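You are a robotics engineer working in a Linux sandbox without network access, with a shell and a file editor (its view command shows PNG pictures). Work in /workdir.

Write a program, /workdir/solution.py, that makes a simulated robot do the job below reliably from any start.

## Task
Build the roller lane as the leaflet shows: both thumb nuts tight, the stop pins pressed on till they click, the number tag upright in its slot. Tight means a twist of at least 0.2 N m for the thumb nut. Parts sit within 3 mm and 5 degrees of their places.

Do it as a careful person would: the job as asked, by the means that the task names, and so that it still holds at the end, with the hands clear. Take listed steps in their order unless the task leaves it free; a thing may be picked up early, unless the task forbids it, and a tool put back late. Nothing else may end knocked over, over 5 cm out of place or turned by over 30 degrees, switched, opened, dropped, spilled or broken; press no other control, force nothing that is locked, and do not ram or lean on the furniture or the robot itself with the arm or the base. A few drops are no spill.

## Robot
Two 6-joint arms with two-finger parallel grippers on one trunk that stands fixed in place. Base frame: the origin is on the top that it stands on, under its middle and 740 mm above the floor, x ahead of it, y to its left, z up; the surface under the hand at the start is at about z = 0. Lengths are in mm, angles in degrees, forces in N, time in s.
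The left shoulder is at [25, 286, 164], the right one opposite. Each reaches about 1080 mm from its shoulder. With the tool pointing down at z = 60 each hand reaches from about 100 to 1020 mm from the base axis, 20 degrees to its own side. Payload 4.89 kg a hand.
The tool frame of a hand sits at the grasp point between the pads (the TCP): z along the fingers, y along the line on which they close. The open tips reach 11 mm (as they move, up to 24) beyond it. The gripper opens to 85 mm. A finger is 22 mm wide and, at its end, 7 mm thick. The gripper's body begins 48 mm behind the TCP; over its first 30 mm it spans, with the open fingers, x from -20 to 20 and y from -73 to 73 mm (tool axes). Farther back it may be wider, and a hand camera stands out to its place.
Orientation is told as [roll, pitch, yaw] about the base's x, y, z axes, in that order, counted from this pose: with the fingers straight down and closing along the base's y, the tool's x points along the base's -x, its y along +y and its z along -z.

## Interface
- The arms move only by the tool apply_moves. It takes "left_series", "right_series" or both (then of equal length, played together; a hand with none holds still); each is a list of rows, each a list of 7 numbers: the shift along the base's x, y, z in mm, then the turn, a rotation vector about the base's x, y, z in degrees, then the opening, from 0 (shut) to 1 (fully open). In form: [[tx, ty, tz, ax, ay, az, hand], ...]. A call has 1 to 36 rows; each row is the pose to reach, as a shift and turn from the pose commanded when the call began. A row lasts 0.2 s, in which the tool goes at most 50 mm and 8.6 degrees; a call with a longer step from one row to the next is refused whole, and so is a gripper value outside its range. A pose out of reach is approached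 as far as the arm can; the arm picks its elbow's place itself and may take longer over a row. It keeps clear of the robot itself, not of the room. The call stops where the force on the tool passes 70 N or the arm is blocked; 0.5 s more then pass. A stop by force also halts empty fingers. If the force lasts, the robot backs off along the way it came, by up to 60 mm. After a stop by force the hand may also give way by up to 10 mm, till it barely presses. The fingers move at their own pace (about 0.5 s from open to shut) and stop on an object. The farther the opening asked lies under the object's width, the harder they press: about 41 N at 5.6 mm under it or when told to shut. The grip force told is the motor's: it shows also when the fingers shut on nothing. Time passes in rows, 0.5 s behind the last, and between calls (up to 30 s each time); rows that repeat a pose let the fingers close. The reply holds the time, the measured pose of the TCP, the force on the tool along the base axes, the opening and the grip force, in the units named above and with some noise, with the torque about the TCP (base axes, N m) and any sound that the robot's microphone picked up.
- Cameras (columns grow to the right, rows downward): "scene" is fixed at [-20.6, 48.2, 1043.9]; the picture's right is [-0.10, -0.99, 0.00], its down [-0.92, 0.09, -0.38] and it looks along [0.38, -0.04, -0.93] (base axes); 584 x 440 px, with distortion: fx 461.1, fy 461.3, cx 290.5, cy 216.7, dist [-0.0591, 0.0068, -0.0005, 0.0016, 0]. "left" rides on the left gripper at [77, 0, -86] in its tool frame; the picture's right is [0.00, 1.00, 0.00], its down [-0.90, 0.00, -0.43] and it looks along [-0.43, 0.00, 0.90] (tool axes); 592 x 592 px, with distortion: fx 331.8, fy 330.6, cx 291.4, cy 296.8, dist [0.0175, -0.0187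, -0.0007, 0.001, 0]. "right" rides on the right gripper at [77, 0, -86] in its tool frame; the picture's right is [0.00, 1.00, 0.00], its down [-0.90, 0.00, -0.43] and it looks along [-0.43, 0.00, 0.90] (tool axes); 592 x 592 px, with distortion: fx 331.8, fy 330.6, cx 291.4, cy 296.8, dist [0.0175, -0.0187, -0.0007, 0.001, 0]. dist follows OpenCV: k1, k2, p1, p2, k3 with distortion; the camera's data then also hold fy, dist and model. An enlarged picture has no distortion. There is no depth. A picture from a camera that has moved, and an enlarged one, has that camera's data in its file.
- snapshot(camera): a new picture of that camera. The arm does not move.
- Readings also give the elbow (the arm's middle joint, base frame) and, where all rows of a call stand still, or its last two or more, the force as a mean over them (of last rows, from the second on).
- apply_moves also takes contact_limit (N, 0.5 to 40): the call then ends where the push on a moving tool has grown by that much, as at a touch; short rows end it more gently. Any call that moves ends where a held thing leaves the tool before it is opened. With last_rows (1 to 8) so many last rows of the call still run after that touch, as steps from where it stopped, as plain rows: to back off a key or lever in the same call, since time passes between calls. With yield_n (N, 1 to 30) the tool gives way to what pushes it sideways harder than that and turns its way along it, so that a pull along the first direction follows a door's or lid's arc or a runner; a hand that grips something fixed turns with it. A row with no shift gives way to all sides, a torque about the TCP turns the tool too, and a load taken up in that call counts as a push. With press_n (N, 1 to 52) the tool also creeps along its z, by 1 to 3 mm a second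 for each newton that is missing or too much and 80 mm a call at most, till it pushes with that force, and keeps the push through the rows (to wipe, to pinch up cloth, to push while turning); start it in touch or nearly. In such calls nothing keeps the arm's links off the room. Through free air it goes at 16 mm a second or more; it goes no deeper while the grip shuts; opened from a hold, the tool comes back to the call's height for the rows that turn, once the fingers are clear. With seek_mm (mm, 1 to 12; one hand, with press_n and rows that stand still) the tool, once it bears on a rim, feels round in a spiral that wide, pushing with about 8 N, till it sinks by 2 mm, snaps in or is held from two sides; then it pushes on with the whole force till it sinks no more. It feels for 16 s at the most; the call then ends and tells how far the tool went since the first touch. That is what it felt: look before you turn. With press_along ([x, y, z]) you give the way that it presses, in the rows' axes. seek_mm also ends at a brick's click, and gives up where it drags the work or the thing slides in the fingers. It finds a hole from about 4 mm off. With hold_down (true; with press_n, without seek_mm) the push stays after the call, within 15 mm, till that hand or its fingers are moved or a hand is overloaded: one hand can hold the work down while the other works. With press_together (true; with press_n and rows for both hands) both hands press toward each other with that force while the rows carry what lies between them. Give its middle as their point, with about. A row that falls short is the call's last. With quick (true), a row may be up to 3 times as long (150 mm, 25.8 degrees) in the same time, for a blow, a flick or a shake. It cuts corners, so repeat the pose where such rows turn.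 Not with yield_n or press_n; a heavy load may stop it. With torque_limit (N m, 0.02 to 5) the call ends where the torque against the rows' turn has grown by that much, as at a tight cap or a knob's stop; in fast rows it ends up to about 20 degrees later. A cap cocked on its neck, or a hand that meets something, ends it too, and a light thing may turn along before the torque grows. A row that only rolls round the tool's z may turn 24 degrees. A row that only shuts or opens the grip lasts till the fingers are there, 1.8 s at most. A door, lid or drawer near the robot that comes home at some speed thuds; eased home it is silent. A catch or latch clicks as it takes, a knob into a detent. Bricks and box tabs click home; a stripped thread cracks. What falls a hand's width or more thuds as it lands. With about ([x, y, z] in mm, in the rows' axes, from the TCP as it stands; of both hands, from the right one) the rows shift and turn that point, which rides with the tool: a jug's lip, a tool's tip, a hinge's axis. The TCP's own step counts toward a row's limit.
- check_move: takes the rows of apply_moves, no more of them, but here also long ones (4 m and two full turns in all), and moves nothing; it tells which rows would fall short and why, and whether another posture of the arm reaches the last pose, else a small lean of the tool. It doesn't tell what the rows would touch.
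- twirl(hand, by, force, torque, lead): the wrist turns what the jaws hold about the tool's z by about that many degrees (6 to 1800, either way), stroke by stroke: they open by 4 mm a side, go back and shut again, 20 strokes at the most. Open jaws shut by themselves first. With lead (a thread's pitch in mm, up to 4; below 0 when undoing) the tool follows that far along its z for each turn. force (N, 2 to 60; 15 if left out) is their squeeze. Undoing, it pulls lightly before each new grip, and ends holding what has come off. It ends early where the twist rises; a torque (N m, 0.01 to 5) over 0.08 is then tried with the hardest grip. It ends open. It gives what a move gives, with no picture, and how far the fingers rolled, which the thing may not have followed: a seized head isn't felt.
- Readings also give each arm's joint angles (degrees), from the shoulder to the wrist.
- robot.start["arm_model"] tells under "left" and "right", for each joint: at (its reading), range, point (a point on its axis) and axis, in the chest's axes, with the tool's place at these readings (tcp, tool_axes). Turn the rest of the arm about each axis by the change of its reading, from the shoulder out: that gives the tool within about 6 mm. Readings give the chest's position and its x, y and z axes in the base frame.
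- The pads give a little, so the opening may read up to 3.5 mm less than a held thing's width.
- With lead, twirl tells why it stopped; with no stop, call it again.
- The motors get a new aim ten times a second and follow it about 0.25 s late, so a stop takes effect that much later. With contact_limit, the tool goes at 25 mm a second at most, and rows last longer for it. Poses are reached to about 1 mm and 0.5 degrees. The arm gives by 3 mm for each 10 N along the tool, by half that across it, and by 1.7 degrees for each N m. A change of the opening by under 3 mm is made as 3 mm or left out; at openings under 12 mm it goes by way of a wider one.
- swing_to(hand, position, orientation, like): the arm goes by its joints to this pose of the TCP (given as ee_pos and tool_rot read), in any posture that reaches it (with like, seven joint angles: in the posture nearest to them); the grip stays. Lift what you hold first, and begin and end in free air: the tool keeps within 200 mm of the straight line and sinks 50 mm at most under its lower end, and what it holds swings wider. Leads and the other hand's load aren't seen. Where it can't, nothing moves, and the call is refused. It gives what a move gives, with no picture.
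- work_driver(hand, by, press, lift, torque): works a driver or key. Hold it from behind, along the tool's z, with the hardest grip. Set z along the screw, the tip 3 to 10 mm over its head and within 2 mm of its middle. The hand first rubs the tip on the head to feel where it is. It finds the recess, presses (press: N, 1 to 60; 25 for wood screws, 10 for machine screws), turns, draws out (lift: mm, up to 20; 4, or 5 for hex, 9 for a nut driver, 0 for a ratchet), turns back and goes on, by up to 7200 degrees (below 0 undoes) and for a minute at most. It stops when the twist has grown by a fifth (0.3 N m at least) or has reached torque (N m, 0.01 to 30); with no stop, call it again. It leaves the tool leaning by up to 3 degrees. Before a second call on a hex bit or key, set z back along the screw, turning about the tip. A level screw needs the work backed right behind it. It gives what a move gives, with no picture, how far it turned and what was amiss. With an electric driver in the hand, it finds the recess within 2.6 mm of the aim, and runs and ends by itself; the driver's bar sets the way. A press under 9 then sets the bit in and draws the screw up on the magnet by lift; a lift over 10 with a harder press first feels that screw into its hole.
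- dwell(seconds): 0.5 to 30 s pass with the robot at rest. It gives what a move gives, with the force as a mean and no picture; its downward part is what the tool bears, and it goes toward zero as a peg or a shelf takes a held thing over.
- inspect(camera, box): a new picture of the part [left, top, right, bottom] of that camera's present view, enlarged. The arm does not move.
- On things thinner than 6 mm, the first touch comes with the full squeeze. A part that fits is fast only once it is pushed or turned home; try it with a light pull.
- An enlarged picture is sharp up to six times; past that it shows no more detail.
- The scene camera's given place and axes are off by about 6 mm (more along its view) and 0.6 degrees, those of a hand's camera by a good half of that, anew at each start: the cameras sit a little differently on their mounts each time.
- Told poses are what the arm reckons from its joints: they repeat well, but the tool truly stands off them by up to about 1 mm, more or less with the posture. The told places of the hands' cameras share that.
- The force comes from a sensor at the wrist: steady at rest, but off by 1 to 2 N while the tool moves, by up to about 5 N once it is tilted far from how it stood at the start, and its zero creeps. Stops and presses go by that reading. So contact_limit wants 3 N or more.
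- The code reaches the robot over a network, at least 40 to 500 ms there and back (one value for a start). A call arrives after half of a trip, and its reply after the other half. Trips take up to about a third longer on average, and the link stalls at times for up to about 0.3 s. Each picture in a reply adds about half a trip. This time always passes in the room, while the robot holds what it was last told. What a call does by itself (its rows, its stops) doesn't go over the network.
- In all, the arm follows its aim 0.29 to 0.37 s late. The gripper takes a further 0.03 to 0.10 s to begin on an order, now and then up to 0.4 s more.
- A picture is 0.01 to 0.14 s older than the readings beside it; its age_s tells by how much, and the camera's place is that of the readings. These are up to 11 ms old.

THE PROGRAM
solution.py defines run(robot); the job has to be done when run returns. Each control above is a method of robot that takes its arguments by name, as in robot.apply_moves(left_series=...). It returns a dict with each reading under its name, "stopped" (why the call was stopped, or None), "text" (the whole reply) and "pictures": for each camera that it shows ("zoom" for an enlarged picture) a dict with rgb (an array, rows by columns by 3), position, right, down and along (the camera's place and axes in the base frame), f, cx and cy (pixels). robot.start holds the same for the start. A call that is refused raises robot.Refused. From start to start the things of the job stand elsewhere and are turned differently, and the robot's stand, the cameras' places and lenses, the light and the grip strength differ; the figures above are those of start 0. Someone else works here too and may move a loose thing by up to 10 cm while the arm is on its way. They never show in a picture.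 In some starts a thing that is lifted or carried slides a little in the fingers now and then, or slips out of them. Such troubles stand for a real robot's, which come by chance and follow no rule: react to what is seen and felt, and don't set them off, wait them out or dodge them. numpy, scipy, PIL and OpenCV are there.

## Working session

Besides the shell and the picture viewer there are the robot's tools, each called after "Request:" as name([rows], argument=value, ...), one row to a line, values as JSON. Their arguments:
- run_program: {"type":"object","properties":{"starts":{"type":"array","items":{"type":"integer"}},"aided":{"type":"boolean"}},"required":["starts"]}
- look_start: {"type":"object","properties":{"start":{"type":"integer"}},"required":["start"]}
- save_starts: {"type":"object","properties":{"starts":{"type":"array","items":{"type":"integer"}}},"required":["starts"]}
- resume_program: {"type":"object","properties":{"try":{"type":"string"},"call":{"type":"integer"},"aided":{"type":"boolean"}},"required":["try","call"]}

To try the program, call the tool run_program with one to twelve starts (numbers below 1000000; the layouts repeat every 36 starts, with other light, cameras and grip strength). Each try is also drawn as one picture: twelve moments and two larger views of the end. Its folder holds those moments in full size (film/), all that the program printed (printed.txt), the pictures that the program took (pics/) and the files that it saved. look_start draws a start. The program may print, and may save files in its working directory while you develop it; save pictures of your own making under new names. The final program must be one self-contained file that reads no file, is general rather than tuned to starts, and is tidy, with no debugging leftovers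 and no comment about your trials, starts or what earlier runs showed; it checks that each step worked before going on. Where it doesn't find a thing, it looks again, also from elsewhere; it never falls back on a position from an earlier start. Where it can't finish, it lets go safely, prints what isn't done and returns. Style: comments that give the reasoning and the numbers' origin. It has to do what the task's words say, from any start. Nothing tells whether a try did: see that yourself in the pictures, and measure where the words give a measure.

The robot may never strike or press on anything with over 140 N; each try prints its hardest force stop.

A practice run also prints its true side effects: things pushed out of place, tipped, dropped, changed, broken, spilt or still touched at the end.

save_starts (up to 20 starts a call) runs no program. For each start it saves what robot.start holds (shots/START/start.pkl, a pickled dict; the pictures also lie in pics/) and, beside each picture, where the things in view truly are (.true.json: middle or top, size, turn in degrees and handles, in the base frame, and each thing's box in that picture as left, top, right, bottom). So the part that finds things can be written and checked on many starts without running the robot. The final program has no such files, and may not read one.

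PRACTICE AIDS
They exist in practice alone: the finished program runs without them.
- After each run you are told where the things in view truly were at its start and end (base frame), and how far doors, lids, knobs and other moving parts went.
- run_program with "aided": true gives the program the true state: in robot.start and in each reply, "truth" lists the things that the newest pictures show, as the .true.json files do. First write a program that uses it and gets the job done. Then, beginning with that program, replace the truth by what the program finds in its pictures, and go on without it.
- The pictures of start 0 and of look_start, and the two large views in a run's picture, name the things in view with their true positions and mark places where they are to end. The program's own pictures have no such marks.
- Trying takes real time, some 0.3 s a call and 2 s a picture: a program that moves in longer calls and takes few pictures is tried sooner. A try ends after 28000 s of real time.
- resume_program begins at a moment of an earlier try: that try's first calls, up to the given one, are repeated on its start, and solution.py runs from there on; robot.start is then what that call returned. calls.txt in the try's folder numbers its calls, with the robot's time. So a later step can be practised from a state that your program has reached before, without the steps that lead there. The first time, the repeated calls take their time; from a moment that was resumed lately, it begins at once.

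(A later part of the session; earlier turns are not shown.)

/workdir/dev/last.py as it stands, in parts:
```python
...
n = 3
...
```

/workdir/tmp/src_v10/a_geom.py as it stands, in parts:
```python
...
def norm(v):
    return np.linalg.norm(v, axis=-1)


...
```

```bash
cd /workdir && sed -n 1730,2212p solution.py
```

```text
            seen, drawn = (image - image.mean(1, keepdims=True) for image in
                           (-view.lookup(("light",), face)[0], cv2.GaussianBlur(ink, (0, 0), 1)))
            best = max(best, cv2.matchTemplate(seen, drawn, cv2.TM_CCOEFF_NORMED).max())
    return best


class Finder(Eyes):
    def find(self, thing):
        """Look for a lost thing where it was last, and then all over the table."""
        bulky = thing.kind in (LANE, ROLLER_TRAY)
        best = (0, None) if bulky else self.examine(thing, thing.middle)
        for places, enough in zip(OVERVIEWS, (SURE, LIKELY)):
            if best[0] > enough:
                break
            views = self.overviews(places)
            if bulky:
                best = find_trough(views, thing, thing.middle, 2 * NEARBY, self.others(thing))
                continue
            for place in self.sightings(views, thing):
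                if best[0] < SURE:
                    merit, T = self.examine(thing, place)
                    if merit > best[0] + 0.05:
                        best = merit, T
        if best[0] < LIKELY:
            raise Hopeless(f"the {thing.kind.name} isn't to be seen")
        self.take_note(thing, best[1])

    def others(self, thing):
        return [t for t in self.things if thing not in (t, t.carrier) and not t.lost]

    def sightings(self, views, thing):
        """Places worth a close look: patches of its colour, new ones first, and the frame and the tray."""
        kind, found = thing.kind, []
        for rest in kind.rests:
            size = np.round([kind.shape.extent(axis) for axis in rest[:3, :3]])
            for score, x, y, _ in itertools.islice(spot(views, kind.colour, size[:2], 0.7 * size[2], thing.middle, 900,
                                                        self.others(thing)), 8):
                place = np.array([x, y, 0])
                if self.room.table[cells(place)]:
                    found.append((score * (0.5 if self.room.heights[cells(place)] else 1), place))
        places = []
        for _, place in sorted(found, key=lambda patch: -patch[0]):
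            if len(places) < 3 and all(norm(place - other) > NEARBY / 2 for other in places):
                places.append(place)
        troughs = {LANE: (-110, 60), ROLLER_TRAY: (0,)}  # the frame is too long for one look
        return places + [apply(t.at, (x, 0, 0)) for t in self.things for x in troughs.get(t.kind, ())]

    def examine(self, thing, place):
        """Look at this place from three sides, with an arm that can: (merit, pose)."""
        target = place * (1, 1, 0) + 20 * EZ
        self.switch_to(max(self.arms, key=lambda arm: (len(self.around(arm, target, 260, 3)), arm is self.arm)))
        if not self.arm.calibrated:
            self.calibrate()
        views = [view.among_things(but=thing) for view in self.look_around(target, 260, 3)]
        return self.best_pose(views, thing, place) if len(views) > 1 else (0, None)

    def best_pose(self, views, thing, place):
        """(merit, pose) for the way the thing most likely lies near this place."""
        kind, shape, others = thing.kind, thing.shape, self.others(thing)
        steps = np.arange(-NEARBY - shape.high[1], NEARBY + shape.high[1], STEP)
        grid = place * (1, 1, 0) + np.stack(np.meshgrid(steps, steps, [0], indexing="ij"), -1)[:, :, 0]
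        heights = relief(others, grid.reshape(-1, 3)).reshape(grid.shape[:2])

        def ground(points):
            index = np.clip(((points - grid[0, 0]) / STEP + 0.5).astype(int), 0, len(steps) - 1)
            return heights[index[..., 0], index[..., 1]]

        middles = grid[norm(grid - place * (1, 1, 0)) < NEARBY]
        rests = kind.rests[:1] if kind is RAIL else kind.rests
        guesses = [T for rest in rests for T in landings(views, kind, rest, middles, ground, 4 + 4 // len(rests))]
        # The relief has no slots and holes, so these are tried by themselves, with the thing home or not.
        seats = [t.at @ seat for t in others for seat in seats_in(t.kind, kind)]
        seats = [T for T in seats if norm(T[:2, 3] - place[:2]) < NEARBY]
        guesses += [raised(T, height) for T in seats for height in np.arange(0, kind.entry, 14)]

        def plausible(T):
            sunk = np.any([t.shape.distance(apply(inv(t.at) @ T, shape.core)) < -0.5 for t in others], 0)
            return (sunk.mean() < 0.2 and coloured(views, kind, T)
                    and not any(same_place(kind, T, felt, 3) for felt in thing.not_at))

        def merit(T, quality):
            if kind is TAG:
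                return quality + 1.5 * (legibility(views, T) - LEGIBLE)
            seated = any(same_place(kind, T, seat, 3) for seat in seats)
            points = apply(T, shape.points)
            if kind.round and not ground(points).any():  # the wrong way up it fits too, but sunk or afloat
                quality -= 0.05 * max(abs(points[:, 2].min()) - 1.5, 0)
            return quality + 0.3 * max(contrast(views, kind.colour, shape, T), 0.5 * seated)

        fits = [self.refine(views, thing, T) for T in guesses if plausible(T)]
        fits = [self.right_way_up(views, thing, *found) for found in fits]
        fits += [fit(views, shape, T, (1.5, 1.5, 1, 1, 1, 1), about=level_at(thing, T)) for T in seats if plausible(T)]
        return max([(0, None)] + [(merit(T, quality), T) for T, quality in fits if plausible(T)],
                   key=lambda found: found[0])

    def refine(self, views, thing, T):
        """Fit the thing's edges with all its motions free."""
        shape = thing.shape
        pitch = min(np.degrees(2 / max(shape.high - shape.middle)), 8)  # moves its ends by 2 mm
        roll = 0 if shape is ROLLER.shape else 8
        for spans in ((0, 0, 8, 3 * pitch, 2 * roll, 0), (3, 3, 2, pitch, roll, pitch)):
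            T, _ = search(views, shape, T, spans, (1.5, 1.5, 2, pitch, 8, pitch / 2), level_at(thing, T))
        return fit(views, shape, T, (2, 2, 2, pitch, roll, pitch), (2, 1.5, 1, 0.7), level_at(thing, T))

    def right_way_up(self, views, thing, T, quality):
        """A rail's outline is the same on its flank, and a tag's nearly so whichever edge is up.
        The holes and the number tell."""
        middle = pose(thing.shape.middle)
        if thing.kind is RAIL:
            holes = apply(T, [[(0, y, 14) for y in (-92, 0, 92)]])
            blue, seen = sum(view.lookup((RAIL.colour,), holes).sum((1, 2)) for view in views)
            if blue > 0.6 * max(seen, 1):
                return T @ middle @ turn(*ON_FLANK) @ inv(middle), quality
        if thing.kind is TAG and legibility(views, T) < LEGIBLE:
            turned = [T @ middle @ turn(x=angle) @ inv(middle) for angle in (90, 180, 270)]
            return self.refine(views, thing, max(turned, key=lambda P: legibility(views, P)))
        return T, quality

    def take_note(self, thing, T):
        """Keep the pose that was found, less a tilt or a height over the table that is within its errors."""
        kind, shape = thing.kind, thing.shape
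        if shape is ROLLER.shape:  # how it is rolled means nothing
            across = unit(np.cross(T[:3, 1], EZ))
            T = pose(T[:3, 3], np.c_[across, T[:3, 1], np.cross(across, T[:3, 1])])
        if kind.holds:  # its contents keep their ends
            T = min(T, T @ turn(z=180), key=lambda P: gap(P, thing.at)[1])
        if kind.round and abs(T[2, 2]) < 0.9:  # its own x lies level
            T = T @ turn(z=np.degrees(np.arctan2(-T[2, 0], T[2, 1])))
        rest = kind.rest_of(T)
        tilt, middle = np.cross(T[:3, :3] @ rest[2, :3], EZ), apply(T, shape.middle)
        over_table = middle[2] - apply(rest, shape.middle)[2]
        if over_table < 3 or norm(tilt) * max(shape.high - shape.middle) < 1.5:
            T = pose(middle, rot(np.degrees(tilt))) @ pose(-middle) @ T
        self.shift_with_contents(thing, raised(T, -over_table) if over_table < 3 else T)
        thing.lost, thing.examined, thing.carrier = False, True, None


# ----------------------------------------------------------------------------------------------
# The job.
# ----------------------------------------------------------------------------------------------

ATTEMPTS = 12  # moves for one part; drawing a roller away from a wall takes three of them
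TOUCH = 5.0  # N; the force reading is off by up to 2 N while the tool moves
SEATED = 3.0  # mm; a part that rests on a rim instead stands 6 mm or more proud
ON_STUD = 9.0  # mm; a nut takes the thread 6 mm over its seat, and the stud's tip is 12 mm over it
SLID = 9.0  # mm by which a small part may have slid between the pads unseen; it is held by 12 to 14
THREAD = 1.0  # mm a turn (M6)
SNUG = 0.1  # N m; well over the twist of a nut that runs freely
TIGHT = 0.3  # N m; 0.2 is asked for, and the twist is read to within 0.03
DOWNWARD = [0, 0, -1]


class Job(Finder):
    def __init__(self, robot):
        super().__init__(robot)
        self.planner = Planner(self.room)
        self.faults = []  # of parts that are in their places

    def choose(self, kind, place):
        """A plan for the step, with its arm ready. Changing arms costs some time, a first use more."""
        things = [t for t in self.things if t.kind is kind]
        mapped_anew = False
        while True:
            arms = {arm: 0 if arm is self.arm else 1.5 if arm.calibrated else 3 for arm in self.arms}
            plan = self.planner.plan(things, self.frame.at @ place, arms)
            unsure = [t for t in things if not t.examined and not t.carrier]
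            if plan:
                self.switch_to(plan.arm)
                if plan.arm.calibrated:
                    return plan
                self.calibrate()
            elif unsure:  # the overviews' places are off by some mm
                self.find(unsure[0])
            elif mapped_anew:
                raise Hopeless(f"no grip reaches both the {kind.name} and its place")
            else:  # what was hidden, or has been moved since, may count as being in the way
                self.room.map_out([view for places in OVERVIEWS for view in self.overviews(places)])
                self.planner.barred.clear()
                mapped_anew = True

    def reach(self, T, height):
        """Bring the hand over this tool pose; one that it can't get over isn't planned again."""
        try:
            if gap(self.arm.at, raised(T, height))[0] > 30 or not self.arm.go(raised(T, height)):
                self.travel(self.arm, raised(T, height))
        except Trouble:
            if not self.arm.thing or self.holding():
                self.planner.barred.append((self.arm, T))
            raise

    def lower(self, T, first_touch, beyond):
        """Down till the hand touches something or is so far beyond this tool pose; returns how far
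        above the pose it has stopped. It goes slowly from 10 mm before it can first touch, since
        the joints, which stick a little, take that long to fall in line."""
        arm = self.arm
        if arm.go(raised(T, first_touch + 10)):
            arm.go(raised(T, -beyond), step=2, contact_limit=TOUCH)
        return arm.at[2, 3] - T[2, 3]

    def holding(self):
        width = self.arm.grip.width
        return max(width - 3.8, width / 3) < self.arm.opening < width + 2.8  # the pads give by up to 3.5 mm

    def approach(self, plan):
        """Bring the hand over the thing and measure it; returns the tool pose to come down to."""
        arm, thing, lift = plan.arm, plan.thing, lift_for(plan.thing.kind, plan.start)
        arm.asked = plan.grip.opening
        self.reach(plan.start @ plan.grip.tool, lift)
        thing.at = plan.start
        self.locate(self.look(arm), thing)
        if np.hypot(*gap(plan.start, thing.at)) > 18:
            raise Trouble("it has been moved")
        spare, T, arm.asked = self.planner.leeway(thing, plan.grip)
        if spare < -2:
            raise Trouble("there is too little room beside it")
        self.reach(T, lift)
        return T

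    def drag(self, plan):
        """Draw the thing aside, or tip it over, under the shut fingertips."""
        arm, thing = plan.arm, plan.thing
        T, way = self.approach(plan), pose(plan.end[:3, 3] - plan.start[:3, 3])
        force = TOUCH if thing.at[2, 2] > 0.9 else 12  # a tipping edge sinks by 3 mm, and the arm gives 3 mm for 10 N
        if abs(self.lower(T, 1, 3)) < 2.9:
            arm.follow([arm.aim] * 3 + straight(arm.aim, way @ arm.aim, 2), press_n=force, press_along=DOWNWARD)
        else:
            self.planner.barred.append((arm, T))
        arm.go(raised(arm.aim, lift_for(thing.kind, thing.at)), step=10)
        arm.aim = arm.at  # the press has shifted the pose from which rows count
        thing.lost = True

    def pick(self, plan):
        arm, thing, grip, kind = plan.arm, plan.thing, plan.grip, plan.thing.kind
        T, lift = self.approach(plan), lift_for(kind, plan.start)
        if self.lower(T, kind.shape.extent(thing.at[2, :3]), 0) > 2:
            self.planner.barred.append((arm, T))
            thing.lost = True
            arm.go(raised(arm.aim, lift))
            raise Trouble("the fingers didn't get down beside it")
        arm.set_opening(0)
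        arm.thing, arm.grip, arm.held = thing, grip, inv(arm.at) @ thing.at
        arm.held[1, 3] -= apply(arm.held, thing.shape.middle)[1]  # the fingers centre it
        thing.carrier, thing.examined = None, False
        if not self.holding():
            opening, thing.lost = arm.opening, True
            thing.not_at += [thing.at] * (opening < 1)
            self.let_go(lift)
            raise Trouble(f"the fingers shut to {opening:.0f} mm")
        self.draw_out(thing)
        arm.go(raised(arm.aim, lift), step=20)

    def draw_out(self, thing):
        """Take a thing out from under an arm's base. There is room to lift its near end by 7 mm; a
        roller's far end has to rise by 8 degrees more to pass over the tray's wall."""
        axis = apply(thing.at, thing.shape.middle + np.outer(np.linspace(-1, 1, 41), EY * thing.shape.high))
        for arm in self.arms:
            near = axis[norm((axis - arm.base)[:, :2]).argmin()]
            out = (near - arm.base) * (1, 1, 0)
            short = BASE_RADIUS + 4 + thing.shape.high[0] * norm(np.cross(unit(out), thing.at[:3, 1])) - norm(out)
            if short > 0:
                lifted = shift(*2 * unit(out) + 7 * EZ) @ self.arm.aim
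                lean = np.cross(unit(out), EZ) * (8 if thing.shape is ROLLER.shape else 0)
                tilted = pose(near) @ turn(*lean) @ pose(-near) @ lifted
                for T in (lifted, tilted, shift(*short * unit(out)) @ tilted):
                    self.arm.go(T, step=4)

    def let_go(self, lift):
        arm = self.arm
        arm.thing.at = arm.at @ arm.held
        arm.set_opening(arm.grip.opening)
        arm.thing = None
        arm.go(raised(arm.aim, lift), step=20)

    def hover(self, end):
        """Carry the held thing over this pose, and measure how it sits in the fingers now."""
        arm = self.arm
        self.reach(end @ inv(arm.held), lift_for(arm.thing.kind, end) + 15)
        if not self.holding():
            raise Trouble("it slipped out of the fingers")
        view = self.look(arm)
        if arm.grip.width > 6:  # a tag that is seen edge on shows too little to be measured
            self.in_hand(view, arm.thing)
        if gap(arm.held, inv(arm.grip.tool))[1] > 12:
            raise Trouble("it has swivelled in the fingers")
        return view

    def set_down(self, end):
        """Lay the held thing on the table. If it hangs askew, by 30 degrees say, the table levels it."""
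        arm, thing = self.arm, self.arm.thing
        droop = thing.shape.high[1] / 2
        T, lift = end @ arm.grip.tool, lift_for(thing.kind, end) + droop
        self.reach(T, lift)
        self.lower(T, droop + 10, 5)
        self.let_go(lift)
        thing.at = end

    def feel_height(self, view, place):
        """Seen from above, a nut or pin that has slid up or down between the pads looks like one that
        has slid sideways. So it is first set on the tip of its stud or post, 5 mm beside its hole
        along the closing line, on which it can't have slid. The picture tells the rest."""
        arm, thing = self.arm, self.arm.thing
        over, sight = arm.aim, thing.middle - view.eye
        in_tool = inv(arm.at)
        T = raised(self.frame.at @ place, thing.kind.entry) @ inv(arm.held) @ shift(y=5)
        slid = self.lower(T, SLID, SLID)
        if 1.5 < abs(slid) < SLID - 0.5:  # the touch is good to 1 mm
            arm.held = in_tool @ pose(sight * slid / -sight[2]) @ thing.at
        arm.go(over, step=20)

    def insert(self, place):
        """Lower the held part into its place in the frame, as far as it goes without force."""
        arm, kind = self.arm, self.arm.thing.kind
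        seated = {NUT: ON_STUD, PIN: PIN.entry / 2, TAG: SLID}.get(kind, SEATED)
        unseen = SLID if kind is TAG else 0
        height = lift_for(kind, place) + 15
        # One picture gives both the part and its place, so the camera's errors mostly cancel. What
        # is left of them lies along the part's length, so further tries go a little to either side.
        for aside in (0, 0, 1, -1):
            view = self.hover(self.frame.at @ place)
            self.locate_frame(view)
            if kind.round:
                self.feel_height(view, place)
            T = self.frame.at @ place @ shift(y=aside) @ inv(arm.held)
            self.reach(T, height)
            proud = self.lower(T, kind.entry + unseen, 4)
            if seated < proud < kind.entry + unseen + 2:  # on a rim, or on the tip of a stud or post
                arm.send([arm.aim] * 3, press_n=8, seek_mm=3, press_along=DOWNWARD)
                proud = arm.at[2, 3] - T[2, 3]
            beside = norm((arm.at - T)[:2, 3])  # more than the 3 mm of the search if it has slid off a tip
            if proud < seated and beside < 5 and self.holding():
                return
            arm.go(raised(arm.aim, height - proud), step=20)
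        self.planner.barred.append((arm, T))
        raise Trouble(f"it stops {proud:.0f} mm above its place and {beside:.0f} mm beside it")

    def press_on(self):
        """Push the held pin down till it clicks; push fits take 24 N at the most."""
        arm = self.arm
        for force in (28, 40):
            arm.send([arm.aim] * 15, press_n=force, press_along=DOWNWARD)
            if "snap" in arm.heard or "click" in arm.heard:
                break
        else:  # without a click, only a light pull tells whether it is fast
            for _ in range(2):  # the first ends as soon as the push is off
                arm.go(raised(arm.aim, PIN.entry + 5), step=1, contact_limit=TOUCH)
            if not arm.stopped:
                arm.go(raised(arm.aim, 25))
                raise Trouble("it doesn't click")
        arm.thing.loose = False

    def screw_on(self, stroke):
        """Run the held nut down, stroke by stroke, and tighten it."""
        arm, nut = self.arm, self.arm.at @ self.arm.held
        if max(gap(arm.at, nut @ arm.grip.tool)) > 2:  # it has slid, but stays on the stud for a new grip
            arm.set_opening(arm.grip.opening)
            arm.go(nut @ arm.grip.tool)
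            arm.held = inv(arm.grip.tool)
        first, axis = arm.aim, pose(nut[:3, 3])
        turned, twist, at_seat, slips = 0.0, 0.0, False, 0

        def rolled(angle):
            return raised(axis @ turn(z=-angle) @ inv(axis) @ first, -THREAD * (turned + angle) / 360)

        # 6 turns take it to its seat. A weak grip slips there, but gains a little with each stroke.
        while turned < 11 * 360 and slips < 4:
            begin, zero = arm.at, arm.torque[2]
            if at_seat:
                # The twist rises over some 30 degrees. A stop by torque would twist the nut back,
                # so it is read at rest, between small steps.
                arm.set_opening(0)
                for angle in np.arange(3, min(stroke, 60), 3):
                    arm.send([rolled(angle)] * 3)
                    twist = max(twist, arm.torque[2] - zero)
                    if twist > TIGHT:
                        break
                if twist > TIGHT:
                    break
                at_seat = twist > SNUG
                slips += at_seat
            else:
                arm.send([arm.aim] + [rolled(angle) for angle in np.arange(7.5, stroke + 1, 7.5)], 0, torque_limit=SNUG)
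                at_seat = "torque" in arm.stopped
            if not self.holding():
                raise Trouble("it has come off the stud")
            turned += max(wrap(yaw_of(begin) - yaw_of(arm.at)), 10) * (twist < SNUG)
            arm.follow([arm.aim] + straight(arm.aim, rolled(0)), arm.grip.opening)
        arm.thing.loose = twist < SNUG
        if not arm.thing.loose and (twist < 0.2 or turned < 4 * 360):
            self.faults.append(f"a {NUT.name} got to {twist:.2f} N m after {turned / 360:.1f} of its 6 turns")

    def put(self, place, stroke):
        """Fit the held part, let it go, and look whether it has stayed."""
        arm, thing, kind = self.arm, self.arm.thing, self.arm.thing.kind
        arm.heard = ""
        self.insert(place)
        if kind is NUT:
            self.screw_on(stroke)
        elif kind is PIN:
            self.press_on()
        self.let_go(lift_for(kind, place) + 15)
        thing.at, thing.carrier = self.frame.at @ place, self.frame
        view = self.look(arm)
        self.locate_frame(view)
        if kind.round:  # the twist or the click is surer than a picture, and a fast part must never be pulled at
            thing.lost = thing.loose
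        elif kind is TAG:  # a picture from above doesn't show how deep it sits, so it is looked at from all sides
            thing.lost = True
        else:
            thing.lost = not self.recognise(view, thing, thing.at, 5, 3) or not self.in_place(thing, place)

    def in_place(self, thing, place):
        """Whether a thing sits at this place in the frame, with a margin to the 3 mm and 5 degrees."""
        if thing.kind is TAG:  # only its top shows well, and that stands 5 mm or more aside if it leans in the slot
            return same_place(TAG, thing.at @ shift(z=18), self.frame.at @ place @ shift(z=18), 3)
        off = inv(self.frame.at @ place) @ thing.at
        tilt = angle_between(off[:3, 1], EY) if thing.shape is ROLLER.shape else angle_between(off[:3, 2], EZ)
        spin = 0 if thing.kind.round else abs(wrap(yaw_of(off), 180))
        return norm(off[:3, 3]) < 2.5 and abs(wrap(tilt, 180)) < 4 and spin < 4 and not thing.loose

    def regroup(self):
        """After a mishap: find what isn't where it was, and empty the hand."""
        arm = self.arm
        if arm.thing and not self.holding():
            arm.thing.at, arm.thing.lost, arm.thing = arm.at @ arm.held, True, None
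        for thing in self.things:
            if thing.lost:
                self.find(thing)
        if arm.thing:
            self.switch_to(arm)
            spots = self.planner.spots(arm, arm.thing, arm.grip, arm.thing.kind.rest_of(arm.at @ arm.held))
            if not spots:
                raise Trouble("there is no room to lay it down")
            self.set_down(spots[0][1])

    def step(self, kind, place):
        for _ in range(ATTEMPTS):
            try:
                self.regroup()
                for thing in self.things:
                    if thing.kind is kind and self.in_place(thing, place):
                        # From now on it is part of the frame, whose own edges the parts mostly hide.
                        self.frame.shape = self.frame.shape.joined(thing.shape, place)
                        self.things.remove(thing)
                        return
                plan = self.choose(kind, place)
                if plan.final:
                    end = inv(self.frame.at) @ plan.end
                    self.pick(plan)
                    self.put(end, plan.stroke)
                elif plan.grip.width:
                    self.pick(plan)
                    self.set_down(plan.end)
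                else:
                    self.drag(plan)
            except Hopeless:
                raise
            except Trouble as trouble:
                print(f"{kind.name}: {trouble}")
        raise Trouble(f"the {kind.name} wouldn't go into its place")

    def withdraw(self):
        """Lay down what a hand still holds, and draw both arms back."""
        for thing in self.things:
            thing.lost = False
        for action in (self.regroup, *(lambda arm=arm: self.park(arm) for arm in self.arms)):
            try:
                action()
            except (Trouble, self.robot.Refused) as trouble:
                print(f"While withdrawing: {trouble}")


def run(robot):
    job, done = Job(robot), 0
    try:
        job.survey()
        for kind, place in STEPS:
            job.step(kind, place)
            done += 1
    except (Trouble, robot.Refused) as trouble:
        print(f"Stopped: {trouble}")
    job.withdraw()
    undone = job.faults + [f"{kind.name} not fitted" for kind, _ in STEPS[done:]]
    print("Not done: " + "; ".join(undone) if undone else "The lane is built.")
```

Request:
run_program(starts=[193,194,195,196,197,198], aided=false)

```text
start 193: the program ran to its end; ended at 1058 s after 433 calls; force stops 0; side effects: none; picture: runs/067_start193/film.png
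truly, at the start (base frame, mm): lane frame middle [312.0, 39.0, 33.0], turned -91.0 degrees; tag reader middle [596.0, 285.0, 8.0], turned -73.0 degrees; lane roller middle [366.0, -240.0, 24.0], turned -88.0 degrees; brake roller middle [372.0, -408.0, 24.0], turned -88.0 degrees; lane roller middle [368.0, -282.0, 24.0], turned -88.0 degrees; lane roller middle [369.0, -324.0, 24.0], turned -88.0 degrees; lane roller middle [371.0, -366.0, 24.0], turned -88.0 degrees; lane roller middle [374.0, -450.0, 24.0], turned -88.0 degrees; guide rail middle [425.0, 24.0, 7.0], turned -91.0 degrees; guide rail middle [464.0, -52.0, 7.0], turned -90.0 degrees; stop bar middle [357.0, 272.0, 6.0], turned 96.0 degrees; number tag middle [216.0, 302.0, 24.0], turned -13.0 degrees; thumb nut middle [415.0, 355.0, 9.0], turned 179.0 degrees; stop pin middle [455.0, 237.0, 11.0], turned 15.0 degrees; thumb nut middle [121.0, 111.0, 9.0], turned 70.0 degrees; stop pin middle [502.0, 324.0, 11.0], turned 15.0 degrees
truly, at the end (base frame, mm): lane frame middle [311.0, 38.0, 33.0], turned -91.0 degrees; tag reader middle [310.0, 10.0, 15.0], turned -91.0 degrees; lane roller middle [311.0, -12.0, 35.0], turned -90.0 degrees; brake roller middle [311.0, 80.0, 35.0], turned -91.0 degrees; lane roller middle [311.0, 34.0, 35.0], turned -91.0 degrees; lane roller middle [311.0, -58.0, 35.0], turned -91.0 degrees; lane roller middle [310.0, -104.0, 35.0], turned -91.0 degrees; lane roller middle [313.0, 126.0, 35.0], turned -91.0 degrees; guide rail middle [374.0, 10.0, 47.0], turned 89.0 degrees; guide rail middle [247.0, 12.0, 47.0], turned -91.0 degrees; stop bar middle [312.0, 169.0, 36.0], turned 90.0 degrees; number tag middle [313.0, 205.0, 34.0], turned -1.0 degrees; thumb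 nut middle [247.0, 11.0, 62.0], turned -159.0 degrees; stop pin middle [286.0, 169.0, 53.0], turned 35.0 degrees; thumb nut middle [375.0, 10.0, 62.0], turned 71.0 degrees; stop pin middle [338.0, 168.0, 53.0], turned -6.0 degrees
guide rail: the fingers didn't get down beside it
The lane is built.

start 194: the program ran to its end; ended at 1045 s after 424 calls; force stops 0; side effects: none; picture: runs/067_start194/film.png
truly, at the start (base frame, mm): lane frame middle [183.0, -9.0, 33.0], turned -80.0 degrees; lane roller middle [199.0, -278.0, 24.0], turned -61.0 degrees; brake roller middle [280.0, -425.0, 24.0], turned -61.0 degrees; lane roller middle [219.0, -315.0, 24.0], turned -61.0 degrees; lane roller middle [240.0, -352.0, 24.0], turned -61.0 degrees; lane roller middle [260.0, -388.0, 24.0], turned -61.0 degrees; lane roller middle [301.0, -462.0, 24.0], turned -61.0 degrees; guide rail middle [348.0, -26.0, 7.0], turned -88.0 degrees; guide rail middle [392.0, -41.0, 7.0], turned -86.0 degrees; stop bar middle [452.0, 369.0, 6.0], turned -53.0 degrees; number tag middle [341.0, 185.0, 24.0], turned 0.0 degrees; thumb nut middle [427.0, 277.0, 9.0], turned -70.0 degrees; stop pin middle [407.0, 171.0, 11.0], turned -87.0 degrees; stop pin middle [355.0, 233.0, 11.0], turned 122.0 degrees; leaflet middle [547.0, -60.0, 133.0], turned -92.0 degrees; tag holder middle [341.0, 185.0, 10.0], turned -90.0 degrees
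truly, at the end (base frame, mm): lane frame middle [183.0, -9.0, 33.0], turned -80.0 degrees; tag reader middle [188.0, -36.0, 15.0], turned 100.0 degrees; lane roller middle [210.0, -149.0, 35.0], turned -80.0 degrees; brake roller middle [176.0, 32.0, 35.0], turned -80.0 degrees; lane roller middle [201.0, -104.0, 35.0], turned -80.0 degrees; lane roller middle [184.0, -13.0, 35.0], turned -80.0 degrees; lane roller middle [192.0, -58.0, 35.0], turned -79.0 degrees; lane roller middle [168.0, 77.0, 35.0], turned -79.0 degrees; guide rail middle [125.0, -47.0, 47.0], turned -80.0 degrees; guide rail middle [251.0, -25.0, 47.0], turned -80.0 degrees; stop bar middle [160.0, 119.0, 36.0], turned -79.0 degrees; number tag middle [153.0, 155.0, 34.0], turned 11.0 degrees; thumb nut middle [251.0, -24.0, 62.0], turned -88.0 degrees; stop pin middle [185.0, 124.0, 53.0], turned -116.0 degrees; thumb nut middle [125.0, -47.0, 62.0], turned -27.0 degrees; stop pin middle [134.0, 115.0, 53.0], turned 63.0 degrees
The lane is built.

start 195: the program ran to its end; ended at 1350 s after 462 calls; force stops 0; side effects: none; picture: runs/067_start195/film.png
truly, at the start (base frame, mm): lane frame middle [281.0, -70.0, 33.0], turned -94.0 degrees; tag reader middle [494.0, 304.0, 8.0], turned -174.0 degrees; lane roller middle [292.0, -345.0, 24.0], turned -95.0 degrees; brake roller middle [277.0, -512.0, 24.0], turned -95.0 degrees; lane roller middle [289.0, -387.0, 24.0], turned -95.0 degrees; lane roller middle [285.0, -428.0, 24.0], turned -95.0 degrees; lane roller middle [281.0, -470.0, 24.0], turned -95.0 degrees; lane roller middle [273.0, -554.0, 24.0], turned -95.0 degrees; guide rail middle [406.0, 1.0, 7.0], turned -86.0 degrees; guide rail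 middle [451.0, -38.0, 7.0], turned -87.0 degrees; stop bar middle [357.0, 205.0, 6.0], turned 88.0 degrees; number tag middle [220.0, 184.0, 24.0], turned 6.0 degrees; thumb nut middle [352.0, 352.0, 9.0], turned -119.0 degrees; stop pin middle [540.0, 176.0, 11.0], turned 66.0 degrees; thumb nut middle [213.0, 286.0, 9.0], turned -162.0 degrees; stop pin middle [415.0, 276.0, 11.0], turned 113.0 degrees
truly, at the end (base frame, mm): lane frame middle [281.0, -70.0, 33.0], turned -94.0 degrees; tag reader middle [279.0, -98.0, 15.0], turned 85.0 degrees; lane roller middle [280.0, -75.0, 35.0], turned -95.0 degrees; brake roller middle [283.0, -29.0, 35.0], turned -94.0 degrees; lane roller middle [277.0, -121.0, 35.0], turned -94.0 degrees; lane roller middle [274.0, -167.0, 35.0], turned -94.0 degrees; lane roller middle [270.0, -212.0, 35.0], turned -94.0 degrees; lane roller middle [287.0, 17.0, 35.0], turned -94.0 degrees; guide rail middle [215.0, -93.0, 47.0], turned -94.0 degrees; guide rail middle [342.0, -103.0, 47.0], turned -94.0 degrees; stop bar middle [289.0, 60.0, 36.0], turned 86.0 degrees; number tag middle [292.0, 96.0, 34.0], turned -5.0 degrees; thumb nut middle [215.0, -93.0, 62.0], turned -98.0 degrees; stop pin middle [316.0, 58.0, 53.0], turned 51.0 degrees; thumb nut middle [343.0, -102.0, 62.0], turned -170.0 degrees; stop pin middle [264.0, 62.0, 53.0], turned 116.0 degrees
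thumb nut: the fingers shut to 0 mm
number tag: it slipped out of the fingers
The lane is built.

start 196: the program ran to its end; ended at 1235 s after 492 calls; force stops 0; side effects: none; picture: runs/067_start196/film.png
truly, at the start (base frame, mm): lane frame middle [152.0, -54.0, 33.0], turned -92.0 degrees; tag reader middle [344.0, 226.0, 8.0], turned 45.0 degrees; lane roller middle [296.0, -294.0, 24.0], turned -101.0 degrees; brake roller middle [264.0, -459.0, 24.0], turned -101.0 degrees; lane roller middle [288.0, -335.0, 24.0], turned -101.0 degrees; lane roller middle [280.0, -376.0, 24.0], turned -101.0 degrees; lane roller middle [272.0, -418.0, 24.0], turned -101.0 degrees; lane roller middle [256.0, -500.0, 24.0], turned -101.0 degrees; guide rail middle [283.0, -115.0, 7.0], turned -97.0 degrees; guide rail middle [332.0, -76.0, 7.0], turned -90.0 degrees; stop bar middle [314.0, 127.0, 6.0], turned -111.0 degrees; number tag middle [211.0, 212.0, 24.0], turned 18.0 degrees; thumb nut middle [465.0, 280.0, 9.0], turned -17.0 degrees; stop pin middle [367.0, 52.0, 11.0], turned 99.0 degrees; thumb nut middle [367.0, 297.0, 9.0], turned -112.0 degrees; stop pin middle [289.0, 306.0, 11.0], turned -167.0 degrees
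truly, at the end (base frame, mm): lane frame middle [151.0, -55.0, 33.0], turned -92.0 degrees; tag reader middle [150.0, -82.0, 15.0], turned -92.0 degrees; lane roller middle [155.0, 33.0, 35.0], turned -92.0 degrees; brake roller middle [153.0, -13.0, 35.0], turned -92.0 degrees; lane roller middle [150.0, -105.0, 35.0], turned -92.0 degrees; lane roller middle [146.0, -197.0, 35.0], turned -92.0 degrees; lane roller middle [148.0, -151.0, 35.0], turned 88.0 degrees; lane roller middle [151.0, -60.0, 35.0], turned -92.0 degrees; guide rail middle [86.0, -80.0, 47.0], turned -92.0 degrees; guide rail middle [214.0, -85.0, 47.0], turned -92.0 degrees; stop bar middle [156.0, 76.0, 36.0], turned -91.0 degrees; number tag middle [157.0, 111.0, 34.0], turned -1.0 degrees; thumb nut middle [214.0, -84.0, 62.0], turned -22.0 degrees; stop pin middle [129.0, 77.0, 53.0], turned 62.0 degrees; thumb nut middle [86.0, -80.0, 62.0], turned -36.0 degrees; stop pin middle [181.0, 75.0, 53.0], turned -179.0 degrees
thumb nut: the fingers shut to 0 mm
The lane is built.

start 197: the program ran to its end; ended at 1265 s after 506 calls; force stops 0; side effects: none; picture: runs/067_start197/film.png
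truly, at the start (base frame, mm): lane frame middle [201.0, -12.0, 33.0], turned -90.0 degrees; tag reader middle [438.0, 357.0, 8.0], turned -62.0 degrees; lane roller middle [273.0, -277.0, 24.0], turned -108.0 degrees; brake roller middle [221.0, -437.0, 24.0], turned -108.0 degrees; lane roller middle [260.0, -317.0, 24.0], turned -108.0 degrees; lane roller middle [247.0, -357.0, 24.0], turned -108.0 degrees; lane roller middle [234.0, -397.0, 24.0], turned -108.0 degrees; lane roller middle [208.0, -477.0, 24.0], turned -108.0 degrees; guide rail middle [301.0, 28.0, 7.0], turned -89.0 degrees; guide rail middle [355.0, 84.0, 7.0], turned -84.0 degrees; stop bar middle [45.0, 121.0, 6.0], turned 5.0 degrees; number tag middle [180.0, 267.0, 24.0], turned -26.0 degrees; thumb nut middle [299.0, 250.0, 9.0], turned 53.0 degrees; stop pin middle [364.0, 431.0, 11.0], turned -75.0 degrees; stop pin middle [190.0, 209.0, 11.0], turned 25.0 degrees; leaflet middle [498.0, 40.0, 133.0], turned -88.0 degrees
truly, at the end (base frame, mm): lane frame middle [200.0, -13.0, 33.0], turned -90.0 degrees; tag reader middle [201.0, -41.0, 15.0], turned 90.0 degrees; lane roller middle [201.0, 75.0, 35.0], turned -90.0 degrees; brake roller middle [200.0, 28.0, 35.0], turned -90.0 degrees; lane roller middle [200.0, -63.0, 35.0], turned -90.0 degrees; lane roller middle [201.0, -156.0, 35.0], turned -90.0 degrees; lane roller middle [201.0, -110.0, 35.0], turned 90.0 degrees; lane roller middle [200.0, -18.0, 35.0], turned -90.0 degrees; guide rail middle [264.0, -40.0, 47.0], turned -90.0 degrees; guide rail middle [136.0, -40.0, 47.0], turned -90.0 degrees; stop bar middle [200.0, 118.0, 36.0], turned -90.0 degrees; number tag middle [200.0, 153.0, 34.0], turned 0.0 degrees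; thumb nut middle [136.0, -41.0, 62.0], turned 82.0 degrees; stop pin middle [226.0, 117.0, 53.0], turned -121.0 degrees; thumb nut middle [264.0, -41.0, 62.0], turned -145.0 degrees; stop pin middle [174.0, 117.0, 53.0], turned 31.0 degrees
The lane is built.

start 198: the program ran to its end; ended at 1244 s after 557 calls; force stops 0; side effects: none; picture: runs/067_start198/film.png
truly, at the start (base frame, mm): lane frame middle [296.0, 102.0, 33.0], turned -91.0 degrees; tag reader middle [173.0, 121.0, 8.0], turned 73.0 degrees; lane roller middle [414.0, -185.0, 24.0], turned -107.0 degrees; brake roller middle [365.0, -346.0, 24.0], turned -107.0 degrees; lane roller middle [401.0, -225.0, 24.0], turned -107.0 degrees; lane roller middle [389.0, -265.0, 24.0], turned -107.0 degrees; lane roller middle [377.0, -306.0, 24.0], turned -107.0 degrees; lane roller middle [353.0, -386.0, 24.0], turned -107.0 degrees; guide rail middle [415.0, 133.0, 7.0], turned -90.0 degrees; guide rail middle [469.0, 112.0, 7.0], turned -90.0 degrees; stop bar middle [276.0, 441.0, 6.0], turned -80.0 degrees; number tag middle [165.0, 320.0, 24.0], turned 13.0 degrees; thumb nut middle [478.0, 334.0, 9.0], turned -118.0 degrees; stop pin middle [289.0, 310.0, 11.0], turned 10.0 degrees; thumb nut middle [242.0, 374.0, 9.0], turned -90.0 degrees; stop pin middle [356.0, 431.0, 11.0], turned 16.0 degrees
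truly, at the end (base frame, mm): lane frame middle [295.0, 101.0, 33.0], turned -91.0 degrees; tag reader middle [294.0, 75.0, 15.0], turned 89.0 degrees; lane roller middle [292.0, -41.0, 35.0], turned -91.0 degrees; brake roller middle [296.0, 143.0, 35.0], turned -91.0 degrees; lane roller middle [292.0, 5.0, 35.0], turned -91.0 degrees; lane roller middle [293.0, 51.0, 35.0], turned -91.0 degrees; lane roller middle [295.0, 97.0, 35.0], turned -91.0 degrees; lane roller middle [297.0, 189.0, 35.0], turned -92.0 degrees; guide rail middle [230.0, 76.0, 47.0], turned -91.0 degrees; guide rail middle [357.0, 73.0, 47.0], turned -91.0 degrees; stop bar middle [297.0, 232.0, 36.0], turned 89.0 degrees; number tag middle [299.0, 268.0, 34.0], turned -1.0 degrees; thumb nut middle [358.0, 73.0, 62.0], turned -91.0 degrees; stop pin middle [271.0, 232.0, 53.0], turned 7.0 degrees; thumb nut middle [230.0, 75.0, 62.0], turned -79.0 degrees; stop pin middle [323.0, 231.0, 53.0], turned -30.0 degrees
The lane is built.
```

View /workdir/runs/067_start195/film.png

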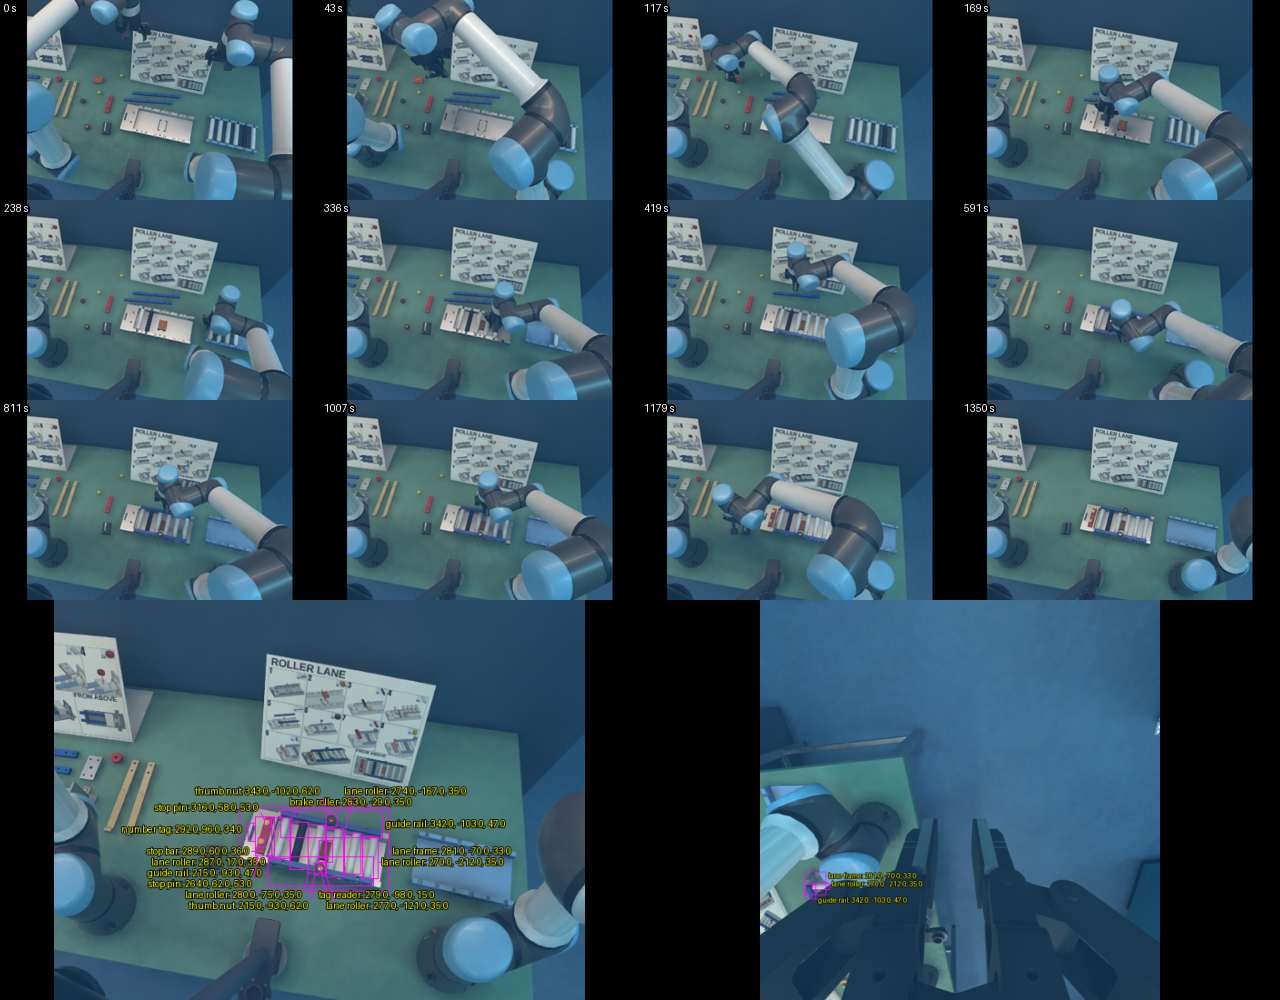

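```bash
cd /workdir && ls runs/067_start195 && ls runs/067_start195/film && head -c 1500 runs/067_start195/calls.txt && echo && cat dev/last.py && sha256sum solution.py
```

```text
calls.txt
film
film.png
pics
printed.txt
solution.py
00_0s.png
01_43s.png
02_117s.png
03_169s.png
04_238s.png
05_336s.png
06_419s.png
07_591s.png
08_811s.png
09_1007s.png
10_1179s.png
11_1350s.png
1 1.7 s apply_moves
2 3.6 s apply_moves
3 7.2 s apply_moves
4 11.2 s apply_moves
5 11.7 s snapshot
6 14.9 s apply_moves
7 15.4 s snapshot
8 19.9 s apply_moves
9 20.5 s snapshot
10 24.7 s apply_moves
11 25.1 s snapshot
12 27.9 s apply_moves
13 30.6 s apply_moves
14 31.1 s snapshot
15 36.5 s apply_moves
16 39.0 s apply_moves
17 39.5 s snapshot
18 43.1 s apply_moves
19 43.5 s snapshot
20 78.3 s apply_moves
21 81.9 s apply_moves
22 82.3 s snapshot
23 86.8 s apply_moves
24 87.3 s snapshot
25 90.3 s apply_moves
26 90.9 s snapshot
27 94.3 s apply_moves
28 94.8 s snapshot
29 99.0 s apply_moves
30 99.5 s snapshot
31 109.8 s apply_moves
32 112.5 s apply_moves
33 113.0 s snapshot
34 115.5 s apply_moves
35 117.2 s apply_moves
36 121.0 s apply_moves
37 123.1 s apply_moves
38 124.6 s apply_moves
39 126.8 s apply_moves
40 131.9 s apply_moves
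41 132.4 s snapshot
42 134.8 s apply_moves
43 136.5 s apply_moves
44 139.4 s apply_moves
45 140.9 s apply_moves
46 142.4 s apply_moves
47 144.9 s apply_moves
48 145.4 s snapshot
49 150.0 s apply_moves
50 150.5 s snapshot
51 153.9 s apply_moves
52 155.3 s apply_moves
53 159.8 s apply_moves
54 161.3 s apply_moves
55 162.8 s apply_moves
56 164.9 s apply_moves
57 169.1 s apply_moves
58 169.6 s snapshot
59 172.2 s apply_moves
60 174.0 s apply_moves
61 178.2 s apply_moves
62 179.8 s apply_moves
63 181.3 s apply_moves
64 183.4 s apply_moves
65 183.9 s snapshot
66 189.4 s apply_moves
67 189.9 s snapshot
68 193.2 s apply_moves
69 194.8 s apply_moves
70 199.3 s a
import sys, glob, os
from PIL import Image, ImageDraw
out, runs = sys.argv[1], sys.argv[2:]
n = 3
W = 420
sheet = Image.new("RGB", (W * n, W * len(runs)))
for r, run in enumerate(runs):
    pics = sorted(glob.glob(f"runs/{run}/pics/*.png"), key=lambda p: int(os.path.basename(p).split("_")[0]))[-n:]
    for c, p in enumerate(pics):
        im = Image.open(p).convert("RGB").resize((W, W), Image.LANCZOS)
        ImageDraw.Draw(im).text((4, 4), run + " " + os.path.basename(p), fill=(255, 255, 0))
        sheet.paste(im, (c * W, r * W))
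sheet.save(out)
120479da0b233a3ffbf86031ef8107c59f8385ca17dd089181da729e6af638bc  solution.py
```

```bash
cd /workdir && python3 dev/last.py tmp/fin_a.png 067_start193 067_start194 067_start195 && python3 dev/last.py tmp/fin_b.png 067_start196 067_start197 067_start198
cat > dev/endcheck.py <<'EOF'
"""endcheck.py file: lines pasted from the tool's end listing -> worst offset from the places (the listing is rounded to 1 mm and 1 degree, so the frame's pose is refitted)."""
import re, sys, numpy as np
from scipy.optimize import least_squares
P = {"tag reader": [(0,0,15)], "brake roller": [(-69,0,35)], "lane roller": [(x,0,35) for x in (-115,-23,23,69,115)],
     "guide rail": [(0,64,47),(0,-64,47)], "thumb nut": [(0,64,62.5),(0,-64,62.5)], "stop bar": [(-158,0,36)],
     "stop pin": [(-158,26,53),(-158,-26,53)], "number tag": [(-194,0,34)], "lane frame": [(-27.5,0,33)]}
for line in open(sys.argv[1]):
    if not line.strip(): continue
    name, line = line.split(":", 1)
    items = [(n.strip(), np.array(eval(p)), float(t)) for n, p, t in re.findall(r"([a-z ]+) middle (\[.*?\]), turned (\S+)", line)]
    items = [i for i in items if i[0] in P]
    f = next(i for i in items if i[0] == "lane frame")
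    def offs(v):
        c, s = np.cos(np.radians(v[2])), np.sin(np.radians(v[2]))
        R = np.array([[c,-s,0],[s,c,0],[0,0,1]]); o = np.r_[v[:2], 0] + R @ (27.5,0,0)
        return np.array([min((R.T @ (p - o) - q for q in np.array(P[n], float)), key=np.linalg.norm) for n, p, t in items])
    v0 = np.r_[f[1][:2], f[2]]
    v = least_squares(lambda v: offs(v).ravel(), v0, bounds=(v0 - .5, v0 + .5)).x
    d = np.linalg.norm(offs(v), axis=1)
    ang = [abs((t - v[2] + 45) % 90 - 45) for n, p, t in items if n not in ("thumb nut", "stop pin")]
    print(name, len(items) - 1, "parts; worst", round(d.max(), 1), "mm", items[d.argmax()][0], "; worst turn", round(max(ang), 1))
EOF
cat > tmp/ends1.txt <<'EOF'
193: lane frame middle [311.0, 38.0, 33.0], turned -91.0 degrees; tag reader middle [310.0, 10.0, 15.0], turned -91.0 degrees; lane roller middle [311.0, -12.0, 35.0], turned -90.0 degrees; brake roller middle [311.0, 80.0, 35.0], turned -91.0 degrees; lane roller middle [311.0, 34.0, 35.0], turned -91.0 degrees; lane roller middle [311.0, -58.0, 35.0], turned -91.0 degrees; lane roller middle [310.0, -104.0, 35.0], turned -91.0 degrees; lane roller middle [313.0, 126.0, 35.0], turned -91.0 degrees; guide rail middle [374.0, 10.0, 47.0], turned 89.0 degrees; guide rail middle [247.0, 12.0, 47.0], turned -91.0 degrees; stop bar middle [312.0, 169.0, 36.0], turned 90.0 degrees; number tag middle [313.0, 205.0, 34.0], turned -1.0 degrees; thumb nut middle [247.0, 11.0, 62.0], turned -159.0 degrees; stop pin middle [286.0, 169.0, 53.0], turned 35.0 degrees; thumb nut middle [375.0, 10.0, 62.0], turned 71.0 degrees; stop pin middle [338.0, 168.0, 53.0], turned -6.0 degrees
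194: lane frame middle [183.0, -9.0, 33.0], turned -80.0 degrees; tag reader middle [188.0, -36.0, 15.0], turned 100.0 degrees; lane roller middle [210.0, -149.0, 35.0], turned -80.0 degrees; brake roller middle [176.0, 32.0, 35.0], turned -80.0 degrees; lane roller middle [201.0, -104.0, 35.0], turned -80.0 degrees; lane roller middle [184.0, -13.0, 35.0], turned -80.0 degrees; lane roller middle [192.0, -58.0, 35.0], turned -79.0 degrees; lane roller middle [168.0, 77.0, 35.0], turned -79.0 degrees; guide rail middle [125.0, -47.0, 47.0], turned -80.0 degrees; guide rail middle [251.0, -25.0, 47.0], turned -80.0 degrees; stop bar middle [160.0, 119.0, 36.0], turned -79.0 degrees; number tag middle [153.0, 155.0, 34.0], turned 11.0 degrees; thumb nut middle [251.0, -24.0, 62.0], turned -88.0 degrees; stop pin middle [185.0, 124.0, 53.0], turned -116.0 degrees; thumb nut middle [125.0, -47.0, 62.0], turned -27.0 degrees; stop pin middle [134.0, 115.0, 53.0], turned 63.0 degrees
195: lane frame middle [281.0, -70.0, 33.0], turned -94.0 degrees; tag reader middle [279.0, -98.0, 15.0], turned 85.0 degrees; lane roller middle [280.0, -75.0, 35.0], turned -95.0 degrees; brake roller middle [283.0, -29.0, 35.0], turned -94.0 degrees; lane roller middle [277.0, -121.0, 35.0], turned -94.0 degrees; lane roller middle [274.0, -167.0, 35.0], turned -94.0 degrees; lane roller middle [270.0, -212.0, 35.0], turned -94.0 degrees; lane roller middle [287.0, 17.0, 35.0], turned -94.0 degrees; guide rail middle [215.0, -93.0, 47.0], turned -94.0 degrees; guide rail middle [342.0, -103.0, 47.0], turned -94.0 degrees; stop bar middle [289.0, 60.0, 36.0], turned 86.0 degrees; number tag middle [292.0, 96.0, 34.0], turned -5.0 degrees; thumb nut middle [215.0, -93.0, 62.0], turned -98.0 degrees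; stop pin middle [316.0, 58.0, 53.0], turned 51.0 degrees; thumb nut middle [343.0, -102.0, 62.0], turned -170.0 degrees; stop pin middle [264.0, 62.0, 53.0], turned 116.0 degrees
196: lane frame middle [151.0, -55.0, 33.0], turned -92.0 degrees; tag reader middle [150.0, -82.0, 15.0], turned -92.0 degrees; lane roller middle [155.0, 33.0, 35.0], turned -92.0 degrees; brake roller middle [153.0, -13.0, 35.0], turned -92.0 degrees; lane roller middle [150.0, -105.0, 35.0], turned -92.0 degrees; lane roller middle [146.0, -197.0, 35.0], turned -92.0 degrees; lane roller middle [148.0, -151.0, 35.0], turned 88.0 degrees; lane roller middle [151.0, -60.0, 35.0], turned -92.0 degrees; guide rail middle [86.0, -80.0, 47.0], turned -92.0 degrees; guide rail middle [214.0, -85.0, 47.0], turned -92.0 degrees; stop bar middle [156.0, 76.0, 36.0], turned -91.0 degrees; number tag middle [157.0, 111.0, 34.0], turned -1.0 degrees; thumb nut middle [214.0, -84.0, 62.0], turned -22.0 degrees; stop pin middle [129.0, 77.0, 53.0], turned 62.0 degrees; thumb nut middle [86.0, -80.0, 62.0], turned -36.0 degrees; stop pin middle [181.0, 75.0, 53.0], turned -179.0 degrees
197: lane frame middle [200.0, -13.0, 33.0], turned -90.0 degrees; tag reader middle [201.0, -41.0, 15.0], turned 90.0 degrees; lane roller middle [201.0, 75.0, 35.0], turned -90.0 degrees; brake roller middle [200.0, 28.0, 35.0], turned -90.0 degrees; lane roller middle [200.0, -63.0, 35.0], turned -90.0 degrees; lane roller middle [201.0, -156.0, 35.0], turned -90.0 degrees; lane roller middle [201.0, -110.0, 35.0], turned 90.0 degrees; lane roller middle [200.0, -18.0, 35.0], turned -90.0 degrees; guide rail middle [264.0, -40.0, 47.0], turned -90.0 degrees; guide rail middle [136.0, -40.0, 47.0], turned -90.0 degrees;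 stop bar middle [200.0, 118.0, 36.0], turned -90.0 degrees; number tag middle [200.0, 153.0, 34.0], turned 0.0 degrees; thumb nut middle [136.0, -41.0, 62.0], turned 82.0 degrees; stop pin middle [226.0, 117.0, 53.0], turned -121.0 degrees; thumb nut middle [264.0, -41.0, 62.0], turned -145.0 degrees; stop pin middle [174.0, 117.0, 53.0], turned 31.0 degrees
198: lane frame middle [295.0, 101.0, 33.0], turned -91.0 degrees; tag reader middle [294.0, 75.0, 15.0], turned 89.0 degrees; lane roller middle [292.0, -41.0, 35.0], turned -91.0 degrees; brake roller middle [296.0, 143.0, 35.0], turned -91.0 degrees; lane roller middle [292.0, 5.0, 35.0], turned -91.0 degrees; lane roller middle [293.0, 51.0, 35.0], turned -91.0 degrees; lane roller middle [295.0, 97.0, 35.0], turned -91.0 degrees; lane roller middle [297.0, 189.0, 35.0], turned -92.0 degrees; guide rail middle [230.0, 76.0, 47.0], turned -91.0 degrees; guide rail middle [357.0, 73.0, 47.0], turned -91.0 degrees; stop bar middle [297.0, 232.0, 36.0], turned 89.0 degrees; number tag middle [299.0, 268.0, 34.0], turned -1.0 degrees; thumb nut middle [358.0, 73.0, 62.0], turned -91.0 degrees; stop pin middle [271.0, 232.0, 53.0], turned 7.0 degrees; thumb nut middle [230.0, 75.0, 62.0], turned -79.0 degrees; stop pin middle [323.0, 231.0, 53.0], turned -30.0 degrees
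EOF
python3 dev/endcheck.py tmp/ends1.txt
```

```text
193 15 parts; worst 1.2 mm tag reader ; worst turn 0.5
194 15 parts; worst 1.0 mm lane roller ; worst turn 0.6
195 15 parts; worst 0.9 mm guide rail ; worst turn 1.0
196 15 parts; worst 0.9 mm lane roller ; worst turn 1.0
197 15 parts; worst 1.1 mm lane roller ; worst turn 0.1
198 15 parts; worst 1.0 mm guide rail ; worst turn 0.7
```

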